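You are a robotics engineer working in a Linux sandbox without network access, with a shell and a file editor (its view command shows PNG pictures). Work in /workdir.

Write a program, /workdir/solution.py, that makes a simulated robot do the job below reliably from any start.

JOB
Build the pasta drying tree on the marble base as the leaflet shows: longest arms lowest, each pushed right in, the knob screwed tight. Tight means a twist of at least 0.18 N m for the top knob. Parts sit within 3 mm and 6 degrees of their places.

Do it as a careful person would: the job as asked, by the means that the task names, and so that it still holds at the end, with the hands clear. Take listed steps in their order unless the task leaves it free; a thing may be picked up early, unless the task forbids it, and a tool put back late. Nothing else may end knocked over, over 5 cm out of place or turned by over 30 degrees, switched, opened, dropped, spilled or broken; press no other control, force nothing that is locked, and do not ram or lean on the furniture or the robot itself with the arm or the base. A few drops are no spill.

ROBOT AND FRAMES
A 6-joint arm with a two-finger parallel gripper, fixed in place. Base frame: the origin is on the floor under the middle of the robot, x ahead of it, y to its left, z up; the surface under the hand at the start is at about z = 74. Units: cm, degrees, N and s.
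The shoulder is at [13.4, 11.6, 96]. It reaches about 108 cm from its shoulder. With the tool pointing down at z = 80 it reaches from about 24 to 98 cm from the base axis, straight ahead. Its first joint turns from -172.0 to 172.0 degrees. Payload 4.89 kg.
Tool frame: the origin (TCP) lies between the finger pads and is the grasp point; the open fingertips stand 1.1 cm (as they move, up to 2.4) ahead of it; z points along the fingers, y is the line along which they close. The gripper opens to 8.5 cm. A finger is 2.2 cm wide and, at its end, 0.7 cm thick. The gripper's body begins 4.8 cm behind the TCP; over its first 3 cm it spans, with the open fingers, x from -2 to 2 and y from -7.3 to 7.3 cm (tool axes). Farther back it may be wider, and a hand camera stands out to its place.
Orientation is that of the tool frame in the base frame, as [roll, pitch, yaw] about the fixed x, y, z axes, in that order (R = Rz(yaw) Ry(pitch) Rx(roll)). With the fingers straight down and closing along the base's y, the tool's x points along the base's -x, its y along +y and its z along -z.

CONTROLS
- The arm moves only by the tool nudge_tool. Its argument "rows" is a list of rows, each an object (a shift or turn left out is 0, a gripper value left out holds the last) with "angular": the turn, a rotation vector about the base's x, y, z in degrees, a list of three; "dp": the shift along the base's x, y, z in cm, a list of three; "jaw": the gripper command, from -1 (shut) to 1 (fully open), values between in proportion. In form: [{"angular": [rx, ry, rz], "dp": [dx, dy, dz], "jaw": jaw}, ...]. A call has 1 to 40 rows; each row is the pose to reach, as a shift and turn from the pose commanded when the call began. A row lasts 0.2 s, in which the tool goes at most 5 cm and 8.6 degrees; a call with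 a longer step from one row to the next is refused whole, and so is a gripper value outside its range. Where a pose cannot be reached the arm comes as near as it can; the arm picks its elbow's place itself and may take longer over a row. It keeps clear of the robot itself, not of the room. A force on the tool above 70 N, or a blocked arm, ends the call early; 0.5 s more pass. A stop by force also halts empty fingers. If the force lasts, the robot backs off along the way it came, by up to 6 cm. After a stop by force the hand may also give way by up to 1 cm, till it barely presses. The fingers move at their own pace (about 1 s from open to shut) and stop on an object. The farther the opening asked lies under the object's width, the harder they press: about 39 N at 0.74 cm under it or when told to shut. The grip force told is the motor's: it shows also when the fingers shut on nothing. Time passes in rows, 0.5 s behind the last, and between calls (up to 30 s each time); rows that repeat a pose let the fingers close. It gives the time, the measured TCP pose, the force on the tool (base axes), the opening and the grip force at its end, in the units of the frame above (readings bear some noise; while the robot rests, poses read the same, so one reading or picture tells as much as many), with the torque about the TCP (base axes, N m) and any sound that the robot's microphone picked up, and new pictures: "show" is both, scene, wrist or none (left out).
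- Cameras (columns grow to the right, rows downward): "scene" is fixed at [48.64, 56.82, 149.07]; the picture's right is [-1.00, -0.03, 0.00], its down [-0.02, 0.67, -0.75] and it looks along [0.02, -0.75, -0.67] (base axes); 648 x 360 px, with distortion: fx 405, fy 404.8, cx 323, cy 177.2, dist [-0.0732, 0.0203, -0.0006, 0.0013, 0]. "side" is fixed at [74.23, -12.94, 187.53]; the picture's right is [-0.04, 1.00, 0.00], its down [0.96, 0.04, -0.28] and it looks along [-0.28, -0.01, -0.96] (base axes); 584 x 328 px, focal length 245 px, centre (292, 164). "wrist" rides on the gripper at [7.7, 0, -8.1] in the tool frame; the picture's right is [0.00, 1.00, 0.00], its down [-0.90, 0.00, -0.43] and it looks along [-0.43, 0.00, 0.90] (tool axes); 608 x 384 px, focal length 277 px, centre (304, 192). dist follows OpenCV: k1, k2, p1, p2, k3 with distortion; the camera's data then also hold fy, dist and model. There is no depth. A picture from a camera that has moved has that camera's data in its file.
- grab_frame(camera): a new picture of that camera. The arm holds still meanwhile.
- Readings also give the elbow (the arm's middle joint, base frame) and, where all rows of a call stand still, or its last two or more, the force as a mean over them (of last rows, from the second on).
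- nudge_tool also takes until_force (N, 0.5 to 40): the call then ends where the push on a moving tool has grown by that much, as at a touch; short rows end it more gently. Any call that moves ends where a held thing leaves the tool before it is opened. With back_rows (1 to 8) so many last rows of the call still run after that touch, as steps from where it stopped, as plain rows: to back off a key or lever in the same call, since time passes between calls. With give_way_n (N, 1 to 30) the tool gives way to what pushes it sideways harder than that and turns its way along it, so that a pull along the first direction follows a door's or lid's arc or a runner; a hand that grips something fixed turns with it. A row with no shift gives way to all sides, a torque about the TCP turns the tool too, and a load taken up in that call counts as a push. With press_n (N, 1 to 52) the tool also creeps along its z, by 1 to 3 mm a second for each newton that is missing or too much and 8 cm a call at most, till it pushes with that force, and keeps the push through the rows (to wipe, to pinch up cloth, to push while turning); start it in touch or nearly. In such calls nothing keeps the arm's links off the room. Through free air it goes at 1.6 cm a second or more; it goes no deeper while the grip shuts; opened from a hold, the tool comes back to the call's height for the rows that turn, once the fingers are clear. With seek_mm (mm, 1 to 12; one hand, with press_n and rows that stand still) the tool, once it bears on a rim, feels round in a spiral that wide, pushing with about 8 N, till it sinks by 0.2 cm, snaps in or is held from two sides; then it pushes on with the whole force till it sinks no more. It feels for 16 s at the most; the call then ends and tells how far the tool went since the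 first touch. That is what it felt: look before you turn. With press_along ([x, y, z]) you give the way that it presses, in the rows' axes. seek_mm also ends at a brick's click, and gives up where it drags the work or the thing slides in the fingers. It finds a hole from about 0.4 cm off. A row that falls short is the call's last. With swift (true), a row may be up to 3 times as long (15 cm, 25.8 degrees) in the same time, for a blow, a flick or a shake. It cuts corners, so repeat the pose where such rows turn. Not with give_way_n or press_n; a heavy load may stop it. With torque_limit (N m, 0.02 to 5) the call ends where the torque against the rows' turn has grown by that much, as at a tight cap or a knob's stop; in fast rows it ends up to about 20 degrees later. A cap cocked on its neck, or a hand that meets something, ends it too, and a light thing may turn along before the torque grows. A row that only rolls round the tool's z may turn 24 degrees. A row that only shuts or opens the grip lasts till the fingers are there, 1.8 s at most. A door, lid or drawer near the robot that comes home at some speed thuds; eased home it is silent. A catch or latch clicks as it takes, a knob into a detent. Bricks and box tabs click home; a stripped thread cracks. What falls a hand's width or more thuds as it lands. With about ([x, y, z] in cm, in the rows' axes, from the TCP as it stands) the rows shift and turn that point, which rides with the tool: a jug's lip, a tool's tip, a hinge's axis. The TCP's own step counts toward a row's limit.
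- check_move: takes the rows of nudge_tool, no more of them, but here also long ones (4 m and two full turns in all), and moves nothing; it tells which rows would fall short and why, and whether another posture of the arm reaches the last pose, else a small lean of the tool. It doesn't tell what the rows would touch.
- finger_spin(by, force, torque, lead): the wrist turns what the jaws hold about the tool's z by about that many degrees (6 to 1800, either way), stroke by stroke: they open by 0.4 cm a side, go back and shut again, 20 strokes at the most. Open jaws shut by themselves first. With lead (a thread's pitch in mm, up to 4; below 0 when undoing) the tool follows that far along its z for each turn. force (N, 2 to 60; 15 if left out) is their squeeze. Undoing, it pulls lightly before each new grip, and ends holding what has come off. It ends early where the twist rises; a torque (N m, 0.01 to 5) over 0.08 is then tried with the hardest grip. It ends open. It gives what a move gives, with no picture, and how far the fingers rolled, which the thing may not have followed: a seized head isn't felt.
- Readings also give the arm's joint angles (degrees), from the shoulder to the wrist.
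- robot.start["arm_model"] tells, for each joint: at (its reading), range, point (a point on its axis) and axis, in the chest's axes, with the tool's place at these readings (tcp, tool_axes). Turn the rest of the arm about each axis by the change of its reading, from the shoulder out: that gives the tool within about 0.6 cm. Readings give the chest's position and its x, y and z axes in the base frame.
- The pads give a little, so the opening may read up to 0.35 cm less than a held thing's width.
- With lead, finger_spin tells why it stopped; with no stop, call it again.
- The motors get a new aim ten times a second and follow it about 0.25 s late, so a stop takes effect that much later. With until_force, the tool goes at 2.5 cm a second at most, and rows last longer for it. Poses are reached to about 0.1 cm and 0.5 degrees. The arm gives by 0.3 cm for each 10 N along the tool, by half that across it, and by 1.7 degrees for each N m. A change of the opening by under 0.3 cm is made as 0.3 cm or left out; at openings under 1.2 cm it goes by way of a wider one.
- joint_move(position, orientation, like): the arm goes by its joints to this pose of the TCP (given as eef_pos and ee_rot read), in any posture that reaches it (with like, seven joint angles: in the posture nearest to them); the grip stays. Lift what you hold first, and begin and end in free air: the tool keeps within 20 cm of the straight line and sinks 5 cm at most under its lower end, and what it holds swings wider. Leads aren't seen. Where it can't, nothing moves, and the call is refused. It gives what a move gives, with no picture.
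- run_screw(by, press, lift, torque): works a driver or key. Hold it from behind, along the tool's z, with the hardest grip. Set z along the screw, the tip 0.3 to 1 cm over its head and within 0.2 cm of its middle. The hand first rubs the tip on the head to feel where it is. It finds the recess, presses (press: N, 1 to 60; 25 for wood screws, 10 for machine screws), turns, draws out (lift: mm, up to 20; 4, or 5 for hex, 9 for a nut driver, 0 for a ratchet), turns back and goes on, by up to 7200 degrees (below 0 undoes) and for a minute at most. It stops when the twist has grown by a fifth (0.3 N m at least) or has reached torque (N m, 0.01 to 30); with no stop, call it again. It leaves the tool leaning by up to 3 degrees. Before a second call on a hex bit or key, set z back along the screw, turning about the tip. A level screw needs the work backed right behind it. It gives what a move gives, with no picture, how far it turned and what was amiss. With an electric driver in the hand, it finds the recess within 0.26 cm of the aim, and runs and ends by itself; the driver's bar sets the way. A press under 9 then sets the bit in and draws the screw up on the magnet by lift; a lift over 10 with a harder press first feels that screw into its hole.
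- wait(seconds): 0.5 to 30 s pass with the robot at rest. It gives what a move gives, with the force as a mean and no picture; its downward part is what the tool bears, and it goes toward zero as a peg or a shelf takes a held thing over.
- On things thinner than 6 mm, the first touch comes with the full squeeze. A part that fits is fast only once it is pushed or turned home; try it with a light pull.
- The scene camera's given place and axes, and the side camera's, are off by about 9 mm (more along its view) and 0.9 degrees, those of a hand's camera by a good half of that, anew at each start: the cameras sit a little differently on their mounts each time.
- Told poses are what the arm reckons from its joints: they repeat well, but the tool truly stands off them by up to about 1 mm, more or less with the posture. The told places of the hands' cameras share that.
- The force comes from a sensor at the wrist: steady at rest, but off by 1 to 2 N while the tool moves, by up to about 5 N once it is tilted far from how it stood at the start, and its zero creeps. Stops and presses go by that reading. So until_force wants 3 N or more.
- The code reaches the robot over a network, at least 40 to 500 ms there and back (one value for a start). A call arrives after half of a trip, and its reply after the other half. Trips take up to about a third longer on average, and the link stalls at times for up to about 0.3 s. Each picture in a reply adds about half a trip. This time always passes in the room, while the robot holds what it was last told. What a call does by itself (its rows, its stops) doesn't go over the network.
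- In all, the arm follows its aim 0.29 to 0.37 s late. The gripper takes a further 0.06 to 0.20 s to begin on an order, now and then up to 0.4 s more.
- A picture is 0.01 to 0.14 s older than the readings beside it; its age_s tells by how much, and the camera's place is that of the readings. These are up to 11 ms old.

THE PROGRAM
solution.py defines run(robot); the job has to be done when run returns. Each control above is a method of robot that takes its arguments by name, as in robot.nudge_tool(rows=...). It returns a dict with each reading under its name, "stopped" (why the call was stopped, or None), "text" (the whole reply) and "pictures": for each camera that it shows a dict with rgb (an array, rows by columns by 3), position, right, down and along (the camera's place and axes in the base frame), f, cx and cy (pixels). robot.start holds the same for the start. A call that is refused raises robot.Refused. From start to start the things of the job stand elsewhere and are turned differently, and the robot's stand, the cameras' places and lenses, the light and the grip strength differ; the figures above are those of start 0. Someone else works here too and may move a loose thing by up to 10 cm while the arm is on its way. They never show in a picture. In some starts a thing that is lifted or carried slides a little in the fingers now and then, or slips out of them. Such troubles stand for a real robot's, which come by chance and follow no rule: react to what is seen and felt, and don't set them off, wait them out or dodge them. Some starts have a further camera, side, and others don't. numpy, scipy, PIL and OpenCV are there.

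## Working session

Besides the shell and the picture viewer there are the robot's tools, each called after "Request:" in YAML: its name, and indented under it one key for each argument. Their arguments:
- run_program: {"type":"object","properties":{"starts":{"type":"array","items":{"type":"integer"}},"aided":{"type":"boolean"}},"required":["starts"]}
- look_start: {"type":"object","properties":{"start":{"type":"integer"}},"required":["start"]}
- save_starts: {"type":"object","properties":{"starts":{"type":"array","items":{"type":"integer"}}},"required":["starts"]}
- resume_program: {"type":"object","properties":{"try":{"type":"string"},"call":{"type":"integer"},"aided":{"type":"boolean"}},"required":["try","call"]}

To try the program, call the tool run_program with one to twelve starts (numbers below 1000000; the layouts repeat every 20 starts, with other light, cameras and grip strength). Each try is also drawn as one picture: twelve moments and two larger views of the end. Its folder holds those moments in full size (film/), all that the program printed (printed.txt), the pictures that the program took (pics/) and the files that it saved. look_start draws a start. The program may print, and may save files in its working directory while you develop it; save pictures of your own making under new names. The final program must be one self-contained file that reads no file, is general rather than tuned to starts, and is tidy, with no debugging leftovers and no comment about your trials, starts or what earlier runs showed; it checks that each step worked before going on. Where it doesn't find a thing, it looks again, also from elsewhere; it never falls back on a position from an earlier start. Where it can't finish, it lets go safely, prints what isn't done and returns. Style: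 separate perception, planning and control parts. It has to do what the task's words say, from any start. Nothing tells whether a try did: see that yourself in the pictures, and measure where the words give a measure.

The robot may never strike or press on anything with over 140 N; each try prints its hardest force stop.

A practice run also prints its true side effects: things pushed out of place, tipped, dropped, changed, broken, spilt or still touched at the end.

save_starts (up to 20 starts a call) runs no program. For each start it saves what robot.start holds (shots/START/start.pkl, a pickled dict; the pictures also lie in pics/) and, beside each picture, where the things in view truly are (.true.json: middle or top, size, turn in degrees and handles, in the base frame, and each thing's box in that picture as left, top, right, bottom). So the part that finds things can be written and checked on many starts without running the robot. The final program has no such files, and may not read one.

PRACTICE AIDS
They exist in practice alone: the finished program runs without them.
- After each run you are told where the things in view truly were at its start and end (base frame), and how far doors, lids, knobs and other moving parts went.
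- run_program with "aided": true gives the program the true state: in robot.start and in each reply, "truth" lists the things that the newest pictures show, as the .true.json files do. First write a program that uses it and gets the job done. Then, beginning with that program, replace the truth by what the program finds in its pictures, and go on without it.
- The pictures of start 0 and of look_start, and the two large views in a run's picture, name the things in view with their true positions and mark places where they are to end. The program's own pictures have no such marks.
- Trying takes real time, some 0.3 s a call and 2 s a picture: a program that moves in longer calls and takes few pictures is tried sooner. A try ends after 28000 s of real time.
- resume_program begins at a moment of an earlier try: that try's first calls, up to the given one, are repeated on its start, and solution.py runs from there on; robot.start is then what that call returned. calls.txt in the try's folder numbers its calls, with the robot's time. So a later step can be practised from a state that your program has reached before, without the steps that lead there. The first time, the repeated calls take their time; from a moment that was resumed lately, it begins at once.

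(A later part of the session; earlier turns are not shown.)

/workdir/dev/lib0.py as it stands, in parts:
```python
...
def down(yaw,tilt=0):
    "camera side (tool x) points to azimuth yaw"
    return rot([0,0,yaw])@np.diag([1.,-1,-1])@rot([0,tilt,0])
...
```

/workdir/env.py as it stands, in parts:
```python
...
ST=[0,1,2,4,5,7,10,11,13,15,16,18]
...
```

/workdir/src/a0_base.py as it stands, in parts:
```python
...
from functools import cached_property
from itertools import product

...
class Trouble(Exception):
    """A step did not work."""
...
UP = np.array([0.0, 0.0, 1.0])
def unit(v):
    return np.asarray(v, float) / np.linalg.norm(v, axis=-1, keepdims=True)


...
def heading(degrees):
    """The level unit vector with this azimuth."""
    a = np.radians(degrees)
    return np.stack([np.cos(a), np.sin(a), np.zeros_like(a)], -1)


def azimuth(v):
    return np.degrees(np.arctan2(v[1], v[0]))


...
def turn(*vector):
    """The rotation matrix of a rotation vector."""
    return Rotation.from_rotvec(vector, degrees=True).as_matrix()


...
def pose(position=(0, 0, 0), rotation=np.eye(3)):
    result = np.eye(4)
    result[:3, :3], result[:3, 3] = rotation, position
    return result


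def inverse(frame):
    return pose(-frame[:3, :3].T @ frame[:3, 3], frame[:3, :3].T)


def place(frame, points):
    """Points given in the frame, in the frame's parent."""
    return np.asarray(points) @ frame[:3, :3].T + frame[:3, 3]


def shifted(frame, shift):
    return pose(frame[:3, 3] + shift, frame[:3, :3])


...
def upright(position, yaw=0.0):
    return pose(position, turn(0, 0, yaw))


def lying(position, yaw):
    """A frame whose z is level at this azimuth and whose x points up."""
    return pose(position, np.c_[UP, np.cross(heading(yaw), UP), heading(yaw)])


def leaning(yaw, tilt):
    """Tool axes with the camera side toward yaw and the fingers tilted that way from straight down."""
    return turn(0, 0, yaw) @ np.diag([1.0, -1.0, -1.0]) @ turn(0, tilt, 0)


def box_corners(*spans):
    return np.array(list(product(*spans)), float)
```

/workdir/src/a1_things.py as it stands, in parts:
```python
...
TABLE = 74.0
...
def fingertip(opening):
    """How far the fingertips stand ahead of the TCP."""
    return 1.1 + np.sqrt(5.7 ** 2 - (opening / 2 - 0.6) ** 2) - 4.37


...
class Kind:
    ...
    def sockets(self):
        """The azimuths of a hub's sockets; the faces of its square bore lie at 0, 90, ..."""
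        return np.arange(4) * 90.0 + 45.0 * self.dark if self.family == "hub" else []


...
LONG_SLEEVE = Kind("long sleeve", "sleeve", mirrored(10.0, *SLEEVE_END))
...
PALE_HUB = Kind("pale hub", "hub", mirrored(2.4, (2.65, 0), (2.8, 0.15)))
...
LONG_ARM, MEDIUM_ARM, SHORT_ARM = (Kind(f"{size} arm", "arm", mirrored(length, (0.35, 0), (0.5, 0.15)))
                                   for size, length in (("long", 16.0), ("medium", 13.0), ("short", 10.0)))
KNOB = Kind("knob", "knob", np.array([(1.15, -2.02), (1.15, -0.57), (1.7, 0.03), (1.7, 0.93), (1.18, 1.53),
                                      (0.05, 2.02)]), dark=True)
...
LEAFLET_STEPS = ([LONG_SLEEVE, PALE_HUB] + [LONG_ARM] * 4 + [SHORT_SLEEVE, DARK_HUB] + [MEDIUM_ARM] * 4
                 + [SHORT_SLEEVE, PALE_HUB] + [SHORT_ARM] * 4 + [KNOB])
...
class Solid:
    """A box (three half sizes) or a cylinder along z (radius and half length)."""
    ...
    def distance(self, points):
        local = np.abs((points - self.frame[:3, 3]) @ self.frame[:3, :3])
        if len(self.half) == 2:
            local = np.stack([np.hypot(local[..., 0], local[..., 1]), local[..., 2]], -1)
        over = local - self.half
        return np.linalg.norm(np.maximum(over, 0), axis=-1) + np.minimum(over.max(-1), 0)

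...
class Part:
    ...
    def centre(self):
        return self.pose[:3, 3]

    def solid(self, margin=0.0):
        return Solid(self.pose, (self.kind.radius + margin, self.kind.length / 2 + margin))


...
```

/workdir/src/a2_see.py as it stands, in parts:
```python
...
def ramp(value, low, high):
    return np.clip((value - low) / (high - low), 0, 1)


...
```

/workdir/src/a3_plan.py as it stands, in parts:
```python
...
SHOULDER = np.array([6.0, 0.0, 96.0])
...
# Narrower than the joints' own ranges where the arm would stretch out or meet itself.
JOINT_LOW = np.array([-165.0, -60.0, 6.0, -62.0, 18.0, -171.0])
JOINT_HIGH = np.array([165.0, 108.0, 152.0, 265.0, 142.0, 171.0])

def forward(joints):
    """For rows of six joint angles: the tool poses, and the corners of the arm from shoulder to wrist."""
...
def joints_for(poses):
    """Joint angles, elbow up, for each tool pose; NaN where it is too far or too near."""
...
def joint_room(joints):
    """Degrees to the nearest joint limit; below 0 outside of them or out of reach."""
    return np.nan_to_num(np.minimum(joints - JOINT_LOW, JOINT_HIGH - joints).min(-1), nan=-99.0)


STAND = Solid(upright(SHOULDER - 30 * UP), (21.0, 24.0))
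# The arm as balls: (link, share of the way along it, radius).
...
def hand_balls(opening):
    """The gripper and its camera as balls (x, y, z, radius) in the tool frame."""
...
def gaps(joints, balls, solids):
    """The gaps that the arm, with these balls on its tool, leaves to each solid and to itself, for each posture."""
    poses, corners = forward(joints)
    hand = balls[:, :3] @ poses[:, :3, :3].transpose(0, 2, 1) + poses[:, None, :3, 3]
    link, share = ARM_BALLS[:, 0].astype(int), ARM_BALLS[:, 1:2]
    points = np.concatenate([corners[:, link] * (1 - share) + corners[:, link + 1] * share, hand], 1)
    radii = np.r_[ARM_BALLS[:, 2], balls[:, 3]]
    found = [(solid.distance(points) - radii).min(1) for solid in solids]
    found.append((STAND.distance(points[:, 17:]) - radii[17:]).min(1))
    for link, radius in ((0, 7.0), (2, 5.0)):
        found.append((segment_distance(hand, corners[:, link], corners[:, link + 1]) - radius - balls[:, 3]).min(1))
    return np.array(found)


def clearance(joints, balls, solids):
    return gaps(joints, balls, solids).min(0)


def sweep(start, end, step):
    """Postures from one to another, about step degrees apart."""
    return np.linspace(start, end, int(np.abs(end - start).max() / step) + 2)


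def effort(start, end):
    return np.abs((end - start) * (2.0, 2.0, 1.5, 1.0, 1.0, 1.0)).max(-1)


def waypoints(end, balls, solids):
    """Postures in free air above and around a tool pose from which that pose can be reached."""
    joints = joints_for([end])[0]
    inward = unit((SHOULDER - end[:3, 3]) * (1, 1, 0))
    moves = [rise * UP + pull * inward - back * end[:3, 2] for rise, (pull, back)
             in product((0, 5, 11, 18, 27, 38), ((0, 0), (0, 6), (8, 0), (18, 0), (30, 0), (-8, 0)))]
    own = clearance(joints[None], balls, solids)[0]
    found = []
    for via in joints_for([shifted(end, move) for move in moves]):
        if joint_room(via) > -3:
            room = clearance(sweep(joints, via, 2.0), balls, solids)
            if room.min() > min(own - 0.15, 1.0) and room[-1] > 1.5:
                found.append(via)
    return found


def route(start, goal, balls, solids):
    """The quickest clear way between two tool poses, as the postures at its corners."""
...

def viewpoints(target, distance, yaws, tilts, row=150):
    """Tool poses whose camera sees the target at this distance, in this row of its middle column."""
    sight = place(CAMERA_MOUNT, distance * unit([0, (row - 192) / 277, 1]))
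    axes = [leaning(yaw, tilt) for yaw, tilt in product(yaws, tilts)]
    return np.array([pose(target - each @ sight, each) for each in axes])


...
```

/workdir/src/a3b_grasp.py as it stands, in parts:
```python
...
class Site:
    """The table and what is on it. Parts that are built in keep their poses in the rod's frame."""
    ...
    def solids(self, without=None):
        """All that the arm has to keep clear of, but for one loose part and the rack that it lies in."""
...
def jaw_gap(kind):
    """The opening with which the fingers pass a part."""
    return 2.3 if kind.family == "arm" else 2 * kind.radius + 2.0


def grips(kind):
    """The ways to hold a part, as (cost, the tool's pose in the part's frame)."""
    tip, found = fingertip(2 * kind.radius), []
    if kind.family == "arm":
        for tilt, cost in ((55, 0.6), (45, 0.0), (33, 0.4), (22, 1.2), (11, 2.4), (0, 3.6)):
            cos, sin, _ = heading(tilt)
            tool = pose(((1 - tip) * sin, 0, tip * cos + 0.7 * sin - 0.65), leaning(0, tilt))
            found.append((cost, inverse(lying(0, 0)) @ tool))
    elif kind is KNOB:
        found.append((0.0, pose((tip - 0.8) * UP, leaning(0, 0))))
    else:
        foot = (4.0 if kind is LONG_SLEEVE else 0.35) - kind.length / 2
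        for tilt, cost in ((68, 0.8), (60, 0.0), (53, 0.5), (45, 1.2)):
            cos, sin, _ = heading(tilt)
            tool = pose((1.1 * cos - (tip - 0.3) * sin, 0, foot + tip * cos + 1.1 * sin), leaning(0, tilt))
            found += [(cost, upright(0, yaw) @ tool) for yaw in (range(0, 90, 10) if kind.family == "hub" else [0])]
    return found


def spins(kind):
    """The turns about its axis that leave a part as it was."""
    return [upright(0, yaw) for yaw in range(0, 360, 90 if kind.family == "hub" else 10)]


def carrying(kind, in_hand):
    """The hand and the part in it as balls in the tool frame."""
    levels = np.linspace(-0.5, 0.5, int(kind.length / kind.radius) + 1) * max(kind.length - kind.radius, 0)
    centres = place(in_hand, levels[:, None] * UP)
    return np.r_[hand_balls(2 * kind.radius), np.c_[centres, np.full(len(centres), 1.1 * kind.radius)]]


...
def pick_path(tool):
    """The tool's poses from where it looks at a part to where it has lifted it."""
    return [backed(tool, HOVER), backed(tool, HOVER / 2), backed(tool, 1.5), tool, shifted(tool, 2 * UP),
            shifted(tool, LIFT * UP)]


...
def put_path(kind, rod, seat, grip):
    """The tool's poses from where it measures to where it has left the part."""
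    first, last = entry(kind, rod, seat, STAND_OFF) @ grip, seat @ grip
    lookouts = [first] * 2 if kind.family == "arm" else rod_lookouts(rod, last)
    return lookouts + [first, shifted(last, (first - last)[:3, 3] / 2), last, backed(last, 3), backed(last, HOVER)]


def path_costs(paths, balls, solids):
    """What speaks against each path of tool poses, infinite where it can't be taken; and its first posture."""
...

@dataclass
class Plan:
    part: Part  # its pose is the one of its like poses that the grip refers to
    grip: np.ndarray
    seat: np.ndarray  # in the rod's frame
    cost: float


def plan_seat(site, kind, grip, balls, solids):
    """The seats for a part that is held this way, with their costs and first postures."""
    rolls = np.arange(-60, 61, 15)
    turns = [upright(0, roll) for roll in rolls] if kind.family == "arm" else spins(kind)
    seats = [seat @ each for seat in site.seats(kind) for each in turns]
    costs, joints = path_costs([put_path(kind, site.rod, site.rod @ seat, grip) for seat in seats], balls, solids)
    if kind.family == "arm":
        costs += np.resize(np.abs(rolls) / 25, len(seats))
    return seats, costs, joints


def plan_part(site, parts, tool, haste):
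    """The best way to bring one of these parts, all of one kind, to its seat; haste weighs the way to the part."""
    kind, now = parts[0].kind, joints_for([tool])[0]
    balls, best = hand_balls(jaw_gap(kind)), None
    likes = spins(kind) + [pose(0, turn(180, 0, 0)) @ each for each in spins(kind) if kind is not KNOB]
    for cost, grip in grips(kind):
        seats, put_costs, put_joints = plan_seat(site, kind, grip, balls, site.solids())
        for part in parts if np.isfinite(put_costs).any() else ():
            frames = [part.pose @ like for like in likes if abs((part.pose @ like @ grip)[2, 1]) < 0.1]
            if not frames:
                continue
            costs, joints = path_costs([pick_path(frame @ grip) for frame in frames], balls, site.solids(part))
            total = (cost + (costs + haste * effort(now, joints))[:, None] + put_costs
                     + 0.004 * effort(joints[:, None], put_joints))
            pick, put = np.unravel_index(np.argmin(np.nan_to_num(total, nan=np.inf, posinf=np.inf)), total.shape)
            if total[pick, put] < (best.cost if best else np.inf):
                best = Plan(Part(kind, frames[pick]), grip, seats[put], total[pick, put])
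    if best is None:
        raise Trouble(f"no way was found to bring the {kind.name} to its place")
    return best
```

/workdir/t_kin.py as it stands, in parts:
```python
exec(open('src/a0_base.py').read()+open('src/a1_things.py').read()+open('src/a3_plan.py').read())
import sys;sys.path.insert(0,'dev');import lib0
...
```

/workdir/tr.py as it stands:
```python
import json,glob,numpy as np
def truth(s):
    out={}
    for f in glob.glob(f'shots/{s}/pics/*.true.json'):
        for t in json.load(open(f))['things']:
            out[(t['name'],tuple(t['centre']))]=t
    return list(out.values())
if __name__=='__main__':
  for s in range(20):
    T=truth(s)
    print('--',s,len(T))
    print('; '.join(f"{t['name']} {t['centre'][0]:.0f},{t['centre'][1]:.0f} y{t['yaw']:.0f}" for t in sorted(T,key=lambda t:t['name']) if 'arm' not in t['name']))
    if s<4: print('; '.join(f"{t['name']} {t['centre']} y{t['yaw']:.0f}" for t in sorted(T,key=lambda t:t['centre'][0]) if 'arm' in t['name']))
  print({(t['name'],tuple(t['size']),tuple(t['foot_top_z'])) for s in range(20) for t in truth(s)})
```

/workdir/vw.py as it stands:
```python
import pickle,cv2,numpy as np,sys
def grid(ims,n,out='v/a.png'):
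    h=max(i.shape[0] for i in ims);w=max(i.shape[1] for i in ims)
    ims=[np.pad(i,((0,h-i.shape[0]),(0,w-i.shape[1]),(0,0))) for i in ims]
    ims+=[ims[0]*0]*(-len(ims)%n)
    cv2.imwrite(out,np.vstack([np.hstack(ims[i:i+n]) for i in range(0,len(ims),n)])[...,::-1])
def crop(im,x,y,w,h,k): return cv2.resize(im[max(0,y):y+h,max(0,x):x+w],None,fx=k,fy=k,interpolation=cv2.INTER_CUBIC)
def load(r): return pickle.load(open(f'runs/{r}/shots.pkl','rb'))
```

View /workdir/v/a.png

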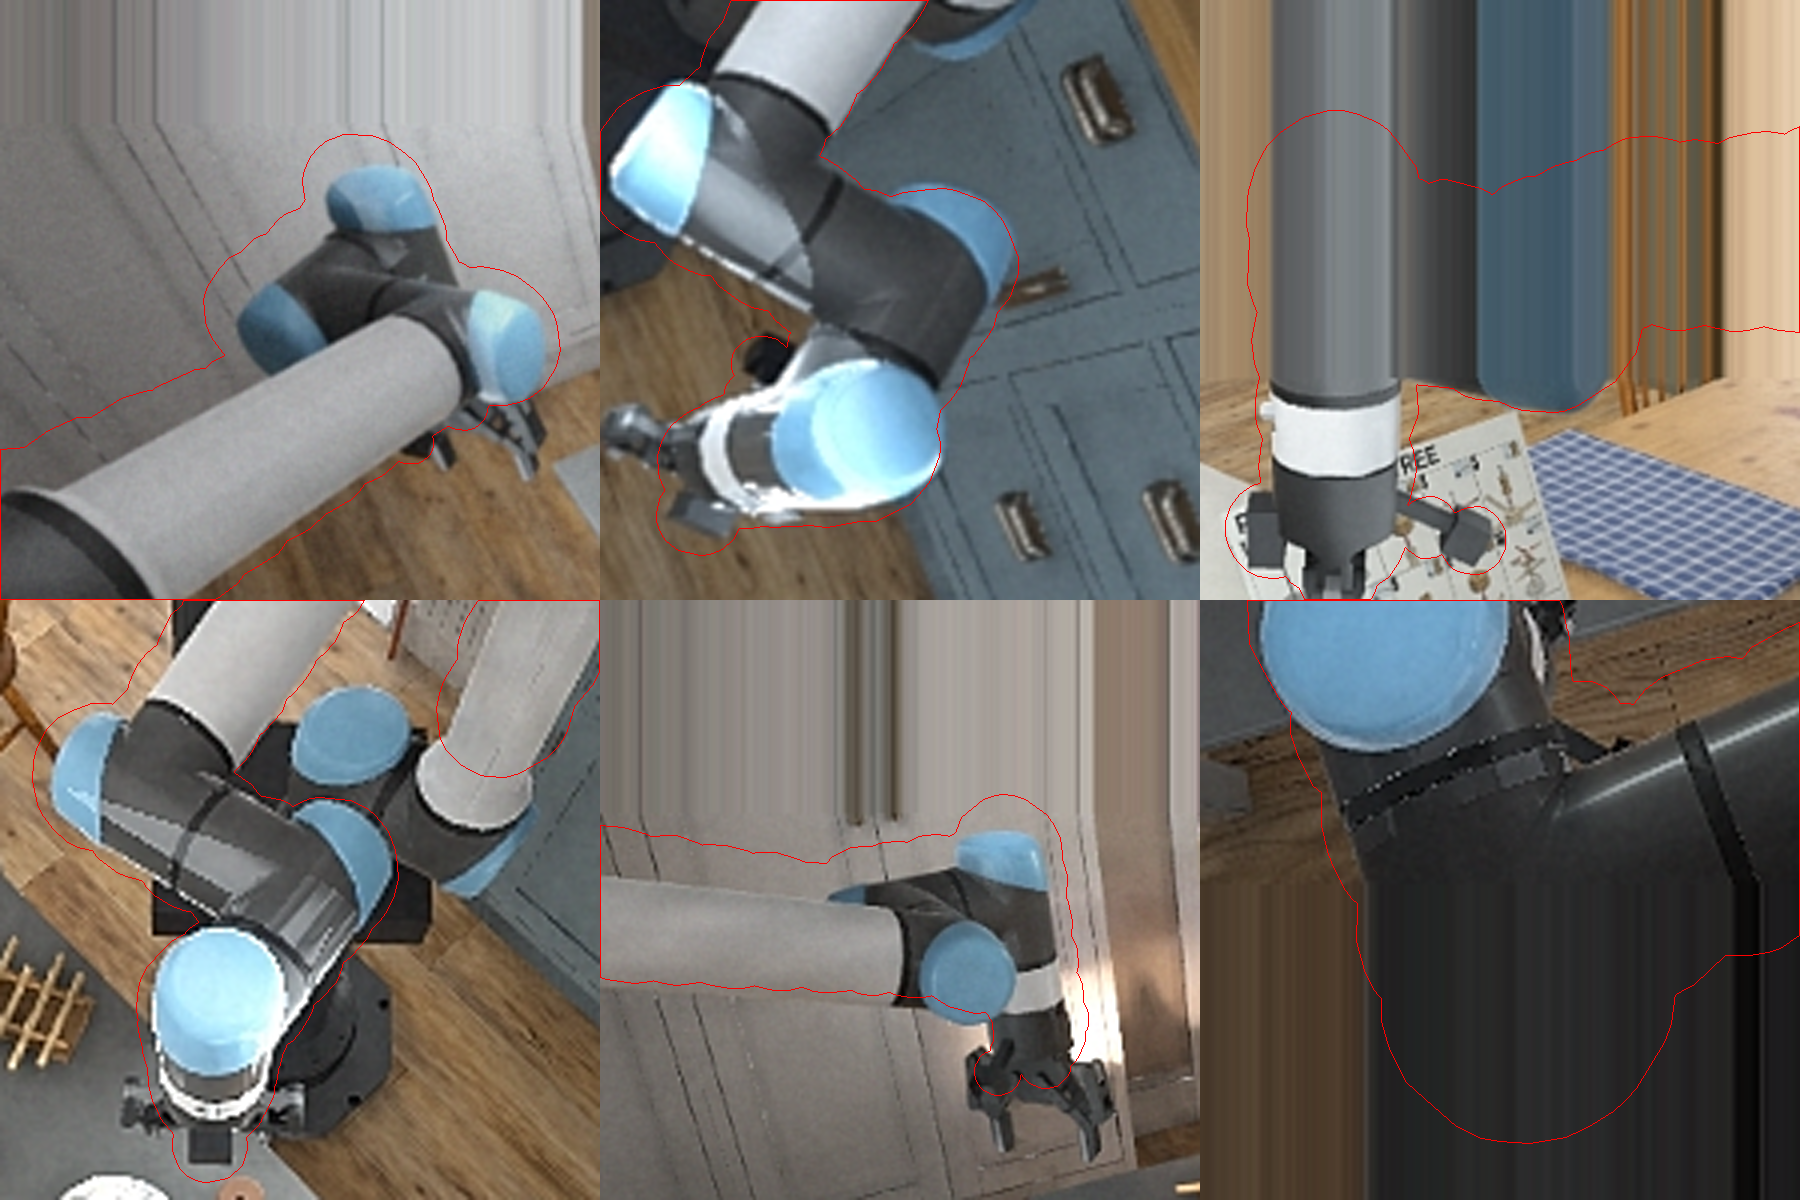

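```bash
cd /workdir && python - <<'E'
s=open('src/a3b_grasp.py').read()
old=s[s.index('def grips(kind)'):s.index('def spins(kind)')]
new='''def grips(kind):
    """The ways to hold a part, as (cost, the tool's pose in the part's frame)."""
    tip, found = fingertip(2 * kind.radius), []
    if kind.family == "arm":
        tilts, frames = {55: 0.8, 45: 0.0, 33: 0.4, 22: 1.2, 11: 2.4, 0: 3.6}, [inverse(lying(0, 0))]
    else:
        tilts = {0: 0.0, 20: 8.0, 45: 8.0} if kind is KNOB else {60: 0.0, 53: 0.4, 45: 1.2, 30: 2.4, 15: 3.0, 0: 3.0}
        frames = [upright(0, yaw) for yaw in (range(0, 90, 10) if kind.family == "hub" else [0])]
    for tilt, cost in tilts.items():
        cos, sin, _ = heading(tilt)
        lowest = {LONG_SLEEVE: -1.0, KNOB: -0.8 - 0.6 * sin}.get(kind, 0.35 - kind.length / 2)
        if kind.family == "arm":
            lowest = -0.65 - 0.4 * sin
        tool = pose(((1 - tip) * sin, 0, lowest + tip * cos + 1.1 * sin), leaning(0, tilt))
        found += [(cost, frame @ tool) for frame in frames]
    return found


'''
s=s.replace(old,new)
s=s[:s.index('@dataclass\nclass Plan')]+'''@dataclass
class Plan:
    part: Part
    pick: np.ndarray  # the one of the part's like poses that the grip refers to
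    grip: np.ndarray
    put: np.ndarray
    cost: float


def ways_in(site, kind, grip):
    """The poses at which a part that is held this way may be built in, with their costs and first postures."""
    rolls = np.arange(-60, 61, 15)
    turns = [upright(0, roll) for roll in rolls] if kind.family == "arm" else spins(kind)
    seats = [site.rod @ seat @ each for seat in site.seats(kind) for each in turns]
    paths = [put_path(kind, site.rod, seat, grip) for seat in seats]
    costs, joints = path_costs(paths, hand_balls(jaw_gap(kind)), site.solids())
    if kind.family == "arm":
        costs += np.resize(np.abs(rolls) / 25, len(seats))
    return seats, costs, joints


def ways_to(site, part, frames, grip):
    """Those frames in which a resting part can be taken or left with this grip, with costs and first postures."""
    frames = [frame for frame in frames if abs((frame @ grip)[2, 1]) < 0.1 and (frame @ grip)[2, 2] < -0.3]
    paths = np.reshape([pick_path(frame @ grip) for frame in frames], (-1, 6, 4, 4))
    return frames, *path_costs(paths, hand_balls(jaw_gap(part.kind)), site.solids(part))


def plan_part(site, parts, tool, haste=0.004, spot=None):
    """The best way to bring one of these like parts to its seat, or to this spot on the table; None if there's none.

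    Haste weighs the way from the tool's pose to the part."""
    kind, now, best = parts[0].kind, joints_for([tool])[0], None
    likes = spins(kind) + [pose(0, turn(180, 0, 0)) @ each for each in spins(kind) if kind is not KNOB]
    for cost, grip in sorted(grips(kind), key=lambda each: each[0]):
        if best and cost > best.cost:
            break
        if spot is None:
            puts, put_costs, put_joints = ways_in(site, kind, grip)
        else:
            puts, put_costs, put_joints = ways_to(site, parts[0], [spot @ each for each in spins(kind)], grip)
        for part in parts if np.isfinite(put_costs).any() else ():
            picks, costs, joints = ways_to(site, part, [part.pose @ like for like in likes], grip)
            total = (cost + (costs + haste * effort(now, joints))[:, None] + put_costs
                     + 0.004 * effort(joints[:, None], put_joints))
            if np.isfinite(total).any() and np.nanmin(total) < (best.cost if best else np.inf):
                pick, put = np.unravel_index(np.nanargmin(total), total.shape)
                best = Plan(part, picks[pick], grip, puts[put], total[pick, put])
    return best


AWKWARD = 7.5  # the cost from which a part is better put down somewhere else first


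def by_turn(site, kind):
    """The loose parts of a kind, farthest first: they are easier to reach while the tree is low."""
    return sorted((part for part in site.loose if part.kind is kind),
                  key=lambda part: -np.linalg.norm(part.centre - SHOULDER))


def awkward_part(site, tool):
    """A part for the rod that will be hard to reach when its turn comes, and the site as it will be then."""
    later = Site(site.table, site.leaflet, site.rod)
    later.loose, later.racks, later.built = list(site.loose), site.racks, list(site.built)
    for kind in LEAFLET_STEPS[len(site.built):]:
        for part in by_turn(later, kind)[:1] if kind.family != "arm" else ():
            plan = plan_part(later, [part], tool, haste=0.0)
            if plan is None or plan.cost > AWKWARD:
                return part, later
            later.loose.remove(part)
        later.built.append(Part(kind, later.seats(kind)[0]))
    return None, later


def plan_staging(site, part, later, tool):
    """A way to put a part on a free spot of the table where it is easy to reach later; None if there's none."""
    deep, wide, half = site.table.half
    spots = place(site.table.frame, box_corners(np.arange(5 - deep, deep - 5, 3), np.arange(5 - wide, wide - 5, 3), [half]))
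    room = np.min([solid.distance(spots + UP) for solid in site.solids(part)[1:]], 0)
    reach = np.hypot(*(spots - SHOULDER)[:, :2].T)
    costs = (np.abs(reach - 62) / 10 + 4 * ramp(room, 11, 6) + 3 * ramp(np.hypot(*(spots - site.rod[:3, 3])[:, :2].T), 30, 15)
             + np.linalg.norm(spots - part.centre, axis=1) / 60 + 99 * (room < 6))
    for _ in range(6):
        spot = upright(spots[costs.argmin()] + part.kind.length / 2 * UP)
        costs[np.linalg.norm(spots - spot[:3, 3], axis=1) < 7] = np.inf
        onward = plan_part(later, [Part(part.kind, spot)], tool, haste=0.0)
        plan = onward and onward.cost < AWKWARD - 1 and plan_part(site, [part], tool, spot=spot)
        if plan:
            return plan
    return None
'''
open('src/a3b_grasp.py','w').write(s)
E
cat > t_plan.py <<'E'
from env import *
S=pickle.load(open('v/scene.pkl','rb'));R=pickle.load(open('v/rods.pkl','rb'))
PP=pickle.load(open('v/parts.pkl','rb'));K={k.name:k for k in LEAFLET_STEPS}
tl=lambda T:f"{np.degrees(np.arccos(-T[2,2]-0) if T[2,2]>-1 else 0):.0f}"
for s in [int(a) for a in sys.argv[1:]] or ST:
    m,l,t=S[s];site=Site(Solid(*t),l,R[s]);site.loose=[Part(K[n],p) for n,p in PP[s][0]];site.racks=[Solid(*r) for r in PP[s][1]]
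    tool=pose([51,-13,114],leaning(180,0));o=[];t0=time.time();rows=0
    def rt(a,b,balls,w):
        try: route(a,b,balls,site.solids())
        except Trouble as e: o.append('[route '+w+']');pickle.dump((a,b,balls,[(x.frame,x.half) for x in site.solids()]),open(f'v/route{s}.pkl','wb'))
    for i in range(5):
        part,later=awkward_part(site,tool)
        if part is None: break
        p=plan_staging(site,part,later,tool)
        if p is None: o.append('[stage '+part.kind.name+']');break
        pk=pick_path(p.pick@p.grip);pt=pick_path(p.put@p.grip);rt(tool,pk[0],hand_balls(jaw_gap(part.kind)),'to');site.loose.remove(part)
        rt(pk[-1],pt[-1],carrying(part.kind,inverse(p.grip)),'with');tool=pt[0];site.loose.append(Part(part.kind,p.put));o.append(f"S({part.kind.name} {tl(pk[3])}:{p.cost:.0f})")
    for kind in LEAFLET_STEPS:
        parts=by_turn(site,kind)
        p=parts and plan_part(site,parts if kind.family=='arm' else parts[:1],tool)
        if not p: o.append('['+kind.name+(' noplan]' if parts else ' missing]'));site.built.append(Part(kind,site.seats(kind)[0]));continue
        pk=pick_path(p.pick@p.grip);pt=put_path(kind,site.rod,p.put,p.grip)
        rt(tool,pk[0],hand_balls(jaw_gap(kind)),'to');site.loose.remove(p.part)
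        rt(pk[-1],pt[0],carrying(kind,inverse(p.grip)),'with');tool=pt[-1]
        site.built.append(Part(kind,inverse(site.rod)@p.put))
        o.append(tl(pk[3])+(f"r{np.degrees(np.arcsin(pt[4][2,1])):.0f}" if abs(pt[4][2,1])>.1 else '')+f":{p.cost:.0f}")
    print(s,' '.join(o),round(time.time()-t0),flush=True)
E
export OMP_NUM_THREADS=1; (python t_plan.py 0 1 2 4 5 7 > v/p1.txt 2>&1 & python t_plan.py 10 11 13 15 16 18 > v/p2.txt 2>&1; wait); cat v/p1.txt v/p2.txt
```

```text
0 60:1 53:4 33:4 33:6 33r15:7 33r-15:7 53:5 45:4 45:1 45:4 33:4 22r30:7 60:5 53:3 45:1 33:2 33:2 45:2 0:1 25
1 60:1 53:4 45:4 45:6 33r15:7 33r-15:7 53:8 30:8 45:1 33:4 45r30:5 11:6 60:5 30:4 45:1 45:2 33r15:2 22:3 0:1 22
2 [stage pale hub] 60:1 [pale hub noplan] 33:4 33:6 22:7 22r-30:9 53:5 [dark hub noplan] 33:2 33:4 55r-15:6 [route with] 11:6 53:5 [pale hub noplan] 45:1 33:2 33r15:3 11r-15:8 0:1 21
4 S(knob 0:1) 60:1 53:8 45:3 33:6 33:6 33:7 60:5 60:2 33:1 45:3 45:4 22:6 60:5 45:3 45:1 45:2 33:2 45:2 0:1 27
5 S(short sleeve 53:5) 60:0 53:8 45:5 45:6 45:7 22:7 60:5 45:4 33:1 45:3 45r-15:5 22:5 60:4 53:3 45:1 45:1 33:2 22r-15:3 0:1 25
7 60:1 53:5 33:4 45:6 33:6 33:6 53:5 30:5 22:2 45:3 33:4 22r-60:7 60:4 45:3 45:1 33:1 33:2 45:2 0:2 23
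10 S(knob 20:10) 60:0 53:5 45:4 45:6 45:6 22:7 53:6 45:3 45:1 45:4 22:5 22:5 60:5 45:4 45:1 33:2 33:2 22r15:3 0:1 28
11 S(short sleeve 15:7) S(dark hub 0:6) 60:1 53:5 22:4 33:6 45:6 22:9 60:5 53:3 33:2 45:4 22r15:5 11r30:8 45:6 15:5 33:1 45:2 22:3 [short arm noplan] 0:2 27
13 S(pale hub 45:5) 60:1 53:5 33:4 45:6 33r15:7 22:7 53:7 30:7 45:1 33:4 11:5 45r45:6 45:5 60:2 45:1 45:2 33r15:2 22r-15:3 0:1 26
15 S(short sleeve 45:8) [long sleeve missing] 60:3 45:4 45:6 33:6 22:7 60:4 53:3 45:1 33:4 45:4 11:6 60:5 60:2 33:2 45:2 33r-15:2 22:2 0:1 24
16 S(pale hub 15:6) 60:1 53:4 22:5 45:6 45:6 22r-15:7 60:5 45:4 45:1 33:4 11:6 22r-45:7 [short sleeve missing] 60:2 45:1 45:2 22r-15:3 22r15:3 0:1 21
18 60:1 53:5 33:4 45:6 45:6 33r-15:7 60:6 60:2 33:1 45:4 22:4 55r30:7 60:4 45:4 45:1 33:2 45:2 22:3 0:3 25
```

```bash
cd /workdir && cat > t.py <<'E'
from env import *
S=pickle.load(open('v/scene.pkl','rb'));R=pickle.load(open('v/rods.pkl','rb'));PP=pickle.load(open('v/parts.pkl','rb'));K={k.name:k for k in LEAFLET_STEPS}
def mk(s):
    m,l,t=S[s];site=Site(Solid(*t),l,R[s]);site.loose=[Part(K[n],p) for n,p in PP[s][0]];site.racks=[Solid(*r) for r in PP[s][1]];return site
def detail(path,balls,solids):
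    J=joints_for(path);g=gaps(np.nan_to_num(J),balls,solids);return f"room {joint_room(J).min():.0f}@{joint_room(J).argmin()} "+' '.join(f"{i}@{g[i].argmin()}:{g[i].min():.1f}" for i in np.argsort(g.min(1))[:3])
site=mk(2);part=by_turn(site,PALE_HUB)[0];az=azimuth(part.centre-SHOULDER);print(len(site.solids(part)))
for c,g in grips(PALE_HUB)[:27:9]:
    for y in (-25,-20,-15,-10,15,20,25): print(c,y,detail(pick_path(upright(part.centre,az+y)@g),hand_balls(7.6),site.solids(part)))
a,b,balls,sol=pickle.load(open('v/route2.pkl','rb'));sol=[Solid(*x) for x in sol]
print(joints_for([a,b]),clearance(joints_for([a,b]),balls,sol),len(waypoints(a,balls,sol)),len(waypoints(b,balls,sol)),len(sol),detail([a],balls,sol),detail([b],balls,sol))
site=mk(11);site.loose=[p for p in site.loose if p.kind is SHORT_ARM]
for k in LEAFLET_STEPS[:14]: site.built.append(Part(k,site.seats(k)[0]))
for p in site.loose:
    print(p.centre,np.hypot(*(p.centre-site.rod[:3,3])[:2]),[round(ways_to(site,p,[p.pose,p.pose@pose(0,turn(180,0,0))],g)[1].min(),1) for c,g in grips(SHORT_ARM)])
print([np.round(ways_in(site,SHORT_ARM,g)[1].reshape(4,-1).min(1),1) for c,g in grips(SHORT_ARM)])
E
python t.py
```

```text
29
0.0 -25 room -99@3 12@2:-2.7 7@2:-2.2 11@2:-1.2
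0.0 -20 room -1@3 12@3:-3.2 7@3:-3.1 11@3:-2.7
0.0 -15 room -4@3 11@3:-3.6 7@3:-3.2 12@3:-2.0
0.0 -10 room -7@3 11@3:-3.3 7@3:-3.2 28@0:-2.8
0.0 15 room 6@3 28@0:-4.2 7@3:-2.0 27@2:-1.9
0.0 20 room 10@3 28@0:-3.1 27@3:-2.3 7@3:-0.7
0.0 25 room 7@3 28@0:-2.5 27@3:-2.5 16@3:-0.5
0.4 -25 room -99@3 12@2:0.9 7@2:1.4 0@2:1.5
0.4 -20 room 1@3 12@3:0.0 11@3:0.2 7@3:0.4
0.4 -15 room -3@3 28@0:-0.4 11@3:-0.2 7@3:0.3
0.4 -10 room -7@3 28@0:-2.5 11@3:-0.2 19@3:0.2
0.4 15 room 8@3 28@0:-3.5 0@3:0.6 7@3:0.8
0.4 20 room 13@3 28@0:-2.3 0@3:0.6 27@3:1.1
0.4 25 room 8@3 28@0:-1.6 16@3:0.6 0@3:0.6
1.2 -25 room -99@3 0@2:1.7 31@3:2.1 28@2:3.0
1.2 -20 room -99@3 28@4:1.5 0@2:1.7 31@3:3.0
1.2 -15 room -2@3 28@0:0.3 0@3:0.7 11@3:3.6
1.2 -10 room -7@3 28@0:-1.2 0@3:0.7 11@3:3.6
1.2 15 room 9@3 28@5:-2.9 0@3:0.7 16@3:3.0
1.2 20 room 5@3 28@3:-1.8 0@3:0.7 16@3:2.4
1.2 25 room -99@3 28@4:-1.0 0@2:1.7 16@2:2.8
[[ -14.51    52.324   61.291  121.927   97.239 -139.224]
 [ -36.966   61.858   20.658   71.597   88.661    6.906]] [5.066 1.2  ] 29 0 31 room 32@0 9@0:5.1 7@0:5.3 19@0:6.1 room 15@0 27@0:1.2 26@0:2.7 19@0:3.4
[79.748 -7.07  76.058] 26.696404667493148 [np.float64(inf), np.float64(inf), np.float64(inf), np.float64(0.4), np.float64(0.4), np.float64(0.3)]
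[ 75.641 -19.19   76.081] 14.511787989417996 [np.float64(inf), np.float64(inf), np.float64(inf), np.float64(inf), np.float64(inf), np.float64(inf)]
[ 37.709 -53.6    76.084] 36.76930407653577 [np.float64(1.2), np.float64(0.6), np.float64(0.5), np.float64(0.4), np.float64(0.3), np.float64(0.3)]
[ 32.806 -57.702  76.097] 43.16269096997706 [np.float64(0.6), np.float64(0.6), np.float64(0.5), np.float64(0.4), np.float64(0.3), np.float64(0.2)]
[array([2.5, 0.1, 1.2, inf]), array([0.5, 0.1, 0.7, inf]), array([0.1, 0.1, 0.1, 2.6]), array([0.1, 0.1, 0.1, 0.7]), array([0., 0., 0., 0.]), array([0., 0., 0., 0.])]
```

```bash
cd /workdir && python - <<'E'
s=open('src/a3_plan.py').read()
s=s.replace("142.0, 171.0]","142.0, 173.0]").replace("18.0, -171.0]","18.0, -173.0]")
s=s.replace('''    found = [(solid.distance(points) - radii).min(1) for solid in solids]
''','''    middles = points.mean(0)
    reach = np.linalg.norm(points - middles, axis=-1).max(0) + radii + FREE
    found = [(solid.distance(points[:, near]) - radii[near]).min(1, initial=FREE)
             for solid in solids for near in [solid.distance(middles) < reach]]
''')
s=s.replace('''STAND = Solid(''','''FREE = 3.0  # a gap that is as good as any wider one
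STAND = Solid(''')
old=s[s.index('def waypoints('):s.index('def viewpoints(')]
new='''def exits(start, balls, solids, sidestep=True):
    """Clear ways from a posture into the free air above it, each as the postures at its corners."""
    tool = forward(start[None])[0][0]
    least = min(clearance(start[None], balls, solids)[0] - 0.15, 1.0)

    def clear(via):
        room = clearance(sweep(start, via, 1.5), balls, solids) if joint_room(via) > -1.5 else [-1]
        return min(room) > least and room[-1] > 1.5

    inward = unit((SHOULDER - tool[:3, 3]) * (1, 1, 0))
    moves = [rise * UP + pull * inward - back * tool[:3, 2] for rise, (pull, back)
             in product((0, 5, 11, 18, 27, 38), ((0, 0), (0, 6), (8, 0), (18, 0), (30, 0), (-8, 0)))]
    found = [[start, via] for via in joints_for([shifted(tool, move) for move in moves]) if clear(via)]
    if sidestep and not any(forward(way[-1][None])[0][0, 2, 3] > TABLE + 34 for way in found):
        steps = np.random.default_rng(0).normal(size=(150, 6)) * (4, 6, 8, 10, 10, 10)
        for via in islice(filter(clear, start + steps), 5):
            found += [[start] + way for way in exits(via, balls, solids, False)]
    return found


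def route(start, goal, balls, solids):
    """The quickest clear way between two tool poses, as the postures at its corners."""
    first, last = joints_for([start, goal])
    if joint_room(last) < -1.5:
        raise Trouble("the pose is out of reach")
    direct = clearance(sweep(first, last, 1.5), balls, solids)
    if direct.min() > min(direct[0] - 0.15, direct[-1] - 0.15, 2.0) and effort(first, last) < 25 or direct.min() > 2:
        return [first, last]
    ways = [(out + back[::-1], len(out)) for out, back in product(exits(first, balls, solids), exits(last, balls, solids))]
    for way, i in sorted(ways, key=lambda each: effort(np.array(each[0][1:]), each[0][:-1]).sum()):
        if all(clearance(sweep(way[i - 1], way[i], step), balls, solids).min() > 1.5 for step in (15.0, 1.5)):
            return way
    raise Trouble("no clear way was found")


'''
s=s.replace(old,new)
open('src/a3_plan.py','w').write(s)
s=open('src/a0_base.py').read()
s=s.replace("import product","import islice, product")
open('src/a0_base.py','w').write(s)

s=open('src/a3b_grasp.py').read()
old=s[s.index('def grips(kind)'):s.index('def carrying(')]
new='''def grip_at(kind, tilt, on_table):
    """The tool's pose in the frame of a part that it holds with the fingers tilted this far from straight down."""
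    tip, (cos, sin, _) = fingertip(2 * kind.radius), heading(tilt)
    lowest = {LONG_SLEEVE: -1.0, KNOB: -0.8 - 0.6 * abs(sin)}.get(kind, 0.35 - kind.length / 2)
    if kind.family == "arm":
        lowest = -0.38 if on_table else -0.65 - 0.4 * abs(sin)
    tool = pose(((1 - tip) * sin, 0, lowest + tip * cos + 1.1 * abs(sin)), leaning(0, tilt))
    return inverse(lying(0, 0)) @ tool if kind.family == "arm" else tool


def tilts(kind, staging):
    """The tilts with which a part may be held, with their costs."""
    if staging:
        return {tilt: abs(tilt - 30) / 30 for tilt in range(-44, 61, 4)}
    if kind.family == "arm":
        return {45: 0.0, 33: 0.4, 55: 0.8, 22: 1.2, 11: 2.4, 0: 3.6}
    return {0: 0.0} if kind is KNOB else {60: 0.0, 53: 0.4, 45: 1.2, 30: 2.4, 15: 3.0, 0: 3.0}


def spins(step):
    return [upright(0, yaw) for yaw in range(0, 360, step)]


'''
s=s.replace(old,new)
s=s.replace('''if kind.family == "arm" else spins(kind)
    seats''','''if kind.family == "arm" else spins(90 if kind.sockets else 10)
    seats''')
old=s[s.index('def plan_part('):]
new='''def plan_part(site, parts, tool, spot=None):
    """The best way to bring one of these like parts to its seat, or to this spot on the table; None if there's none."""
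    kind, staging, now, best = parts[0].kind, spot is not None, joints_for([tool])[0], None
    step = 3 if staging else 90 if kind.sockets else 10
    likes = spins(step) + [pose(0, turn(180, 0, 0)) @ each for each in spins(step) if kind is not KNOB]
    for (tilt, cost), yaw in product(tilts(kind, staging).items(), range(0, 90, 10) if step == 90 else [0]):
        known = {}
        for part in parts:
            on_table = staging or part.centre[2] < TABLE + 1.0
            grip = upright(0, yaw) @ grip_at(kind, tilt, on_table)
            picks, costs, joints = ways_to(site, part, [part.pose @ like for like in likes], grip)
            if not np.isfinite(costs).any():
                continue
            if on_table not in known:
                known[on_table] = (ways_to(site, part, [spot @ each for each in likes], grip) if staging
                                   else ways_in(site, kind, grip))
            puts, put_costs, put_joints = known[on_table]
            total = ((cost + costs + effort(now, joints) / 250)[:, None] + put_costs
                     + effort(joints[:, None], put_joints) / 250)
            total -= 2 * (len(parts) > 1) * ramp(np.hypot(*(part.centre - site.rod[:3, 3])[:2]), 32, 18)
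            if np.isfinite(total).any() and np.nanmin(total) < (best.cost if best else np.inf):
                pick, put = np.unravel_index(np.nanargmin(total), total.shape)
                best = Plan(part, picks[pick], grip, puts[put], total[pick, put])
    return best


AWKWARD = 10.0  # the cost from which a part is better put down somewhere else first


def next_choice(site, kind):
    """The loose parts of a kind to choose from: any arm, else the farthest, as the growing tree gets in the way."""
    parts = sorted((part for part in site.loose if part.kind is kind), key=lambda part: -np.linalg.norm(part.centre - SHOULDER))
    return parts if kind.family == "arm" else parts[:1]


def rehearse(site, tool):
    """Goes through the steps that are left. Yields each part that is hard to reach, and the site as it is by then."""
    later = Site(site.table, site.leaflet, site.rod)
    later.loose, later.racks, later.built = list(site.loose), site.racks, list(site.built)
    for kind in LEAFLET_STEPS[len(site.built):]:
        parts = next_choice(later, kind)
        plan = parts and plan_part(later, parts, tool)
        if parts and (not plan or plan.cost > AWKWARD):
            yield plan.part if plan else parts[0], later
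        if parts:
            later.loose.remove(plan.part if plan else parts[0])
        later.built.append(Part(kind, inverse(later.rod) @ plan.put if plan else later.seats(kind)[0]))


def plan_staging(site, part, later, tool):
    """A way to put a part on a free spot of the table where it is easy to reach later; None if there's none."""
    kind, (deep, wide, half) = part.kind, site.table.half
    spots = box_corners(np.arange(6 - deep, deep - 6, 3), np.arange(6 - wide, wide - 6, 3), [half])
    spots = place(site.table.frame, spots)
    room = np.min([solid.distance(spots + UP) for solid in site.solids(part)[1:]], 0)
    room -= kind.length / 2 if kind.family == "arm" else kind.radius
    costs = (np.abs(np.hypot(*(spots - SHOULDER)[:, :2].T) - 62) / 10 + np.linalg.norm(spots - part.centre, axis=1) / 60
             + 4 * ramp(room, 9, 3) + 99 * (room < 3) + 4 * ramp(np.hypot(*(spots - site.rod[:3, 3])[:, :2].T), 30, 15))
    for _ in range(6):
        spot = spots[costs.argmin()]
        costs[np.linalg.norm(spots - spot, axis=1) < 7] = np.inf
        spot = (lying(spot + kind.radius * UP, azimuth(spot - SHOULDER) + 40) if kind.family == "arm"
                else upright(spot + kind.length / 2 * UP))
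        onward = plan_part(later, [Part(kind, spot)], tool)
        plan = onward and onward.cost < AWKWARD and plan_part(site, [part], tool, spot)
        if plan:
            return plan
    return None
'''
s=s.replace(old,new)
open('src/a3b_grasp.py','w').write(s)
s=open('src/a1_things.py').read()
s=s.replace('''return np.arange(4) * 90.0 + 45.0 * self.dark if self.family == "hub" else []''','''return [yaw + 45 * self.dark for yaw in range(0, 360, 90) if self.family == "hub"]''')
open('src/a1_things.py','w').write(s)
s=open('t_plan.py').read()
s=s.replace('''    for i in range(5):
        part,later=awkward_part(site,tool)
        if part is None: break
''','''    for part,later in rehearse(site,tool):
''').replace("o.append('[stage '+part.kind.name+']');break","o.append('[stage '+part.kind.name+']');continue")
s=s.replace("parts=by_turn(site,kind)","parts=next_choice(site,kind)").replace("parts if kind.family=='arm' else parts[:1]","parts")
s=s.replace("site.loose.append(Part(part.kind,p.put))","part.pose=p.put;site.loose.append(part)")
open('t_plan.py','w').write(s)
E
export OMP_NUM_THREADS=1; (python t_plan.py 2 0 1 4 5 7 > v/p1.txt 2>&1 & python t_plan.py 11 10 13 15 16 18 > v/p2.txt 2>&1; wait); cat v/p1.txt v/p2.txt
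```

```text
2 S(pale hub 48:7) S(dark hub 40:4) 60:1 53:4 33:4 45:5 22:7 22r-30:8 53:5 30:8 33:2 33:3 33:5 11:6 53:5 60:3 33:2 33:2 33r15:2 11r-15:8 0:1 17
0 60:1 53:4 33:4 33:5 33r15:7 33r-15:7 53:5 45:4 45:1 45:4 33:4 33:6 60:5 53:3 33:1 45:1 45:2 33:2 0:1 14
1 60:1 53:4 45:4 45:5 33r15:7 33r-15:7 53:8 30:8 45:1 33:3 45r15:5 11:6 60:5 30:4 45:1 45:2 33r15:2 22:2 0:1 14
4 S(knob 28:2) 60:0 53:7 45:3 33:6 33:6 33:7 60:5 60:2 33:1 45:3 45:4 22:5 60:5 45:3 45:1 45:1 33:2 45:2 0:4 15
5 [stage long arm] S(short sleeve 28:4) 60:0 53:8 45:4 45:6 45:7 22:7 60:5 45:4 33:-0 45:3 33:5 22:5 60:4 53:3 45:0 45:1 33:2 22r-15:3 0:1 16
7 60:1 53:5 33:4 33:4 45:5 33:6 53:5 30:5 22:0 45:3 33:4 22r-60:7 60:4 45:3 33:0 45:1 33:2 45:2 0:2 13
11 S(short sleeve 20:5) [stage short arm] 60:1 53:5 22:4 33:6 45:6 22:9 60:5 30:10 33:1 22:3 22r15:4 45r-30:5 45:6 15:5 22:1 45:1 33:2 [short arm noplan] 0:2 15
10 S(knob 28:2) 60:1 53:5 45:3 45:5 45:6 22:7 53:6 45:3 45:-0 45:4 22:5 22:5 60:5 45:4 45:1 45:2 45:2 22r15:3 0:1 17
13 S(pale hub 8:4) 60:1 53:5 33:4 45:5 22:5 33r15:6 53:7 30:7 45:0 33:3 11:5 45r30:6 45:5 60:2 33:0 45:1 33r15:2 22r-15:3 0:1 16
15 S(short sleeve 28:5) [long sleeve missing] 60:3 45:4 33:5 45:6 33r15:7 60:4 53:3 45:1 45:4 33:4 11:7 60:5 60:2 45:1 45:2 33r-15:2 22:3 0:1 15
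16 S(pale hub 16:4) 60:1 53:4 45:5 45:5 33r15:7 22r-15:7 60:5 45:4 45:-0 33:4 11:6 22r-45:7 [short sleeve missing] 60:2 45:1 45:2 22r-15:2 22r15:3 0:1 15
18 60:1 53:4 33:4 45:6 45:6 33r-15:7 60:6 60:2 33:1 45:4 22:4 55r30:6 60:4 45:4 45:1 33:2 45:1 33r-15:2 0:3 15
```

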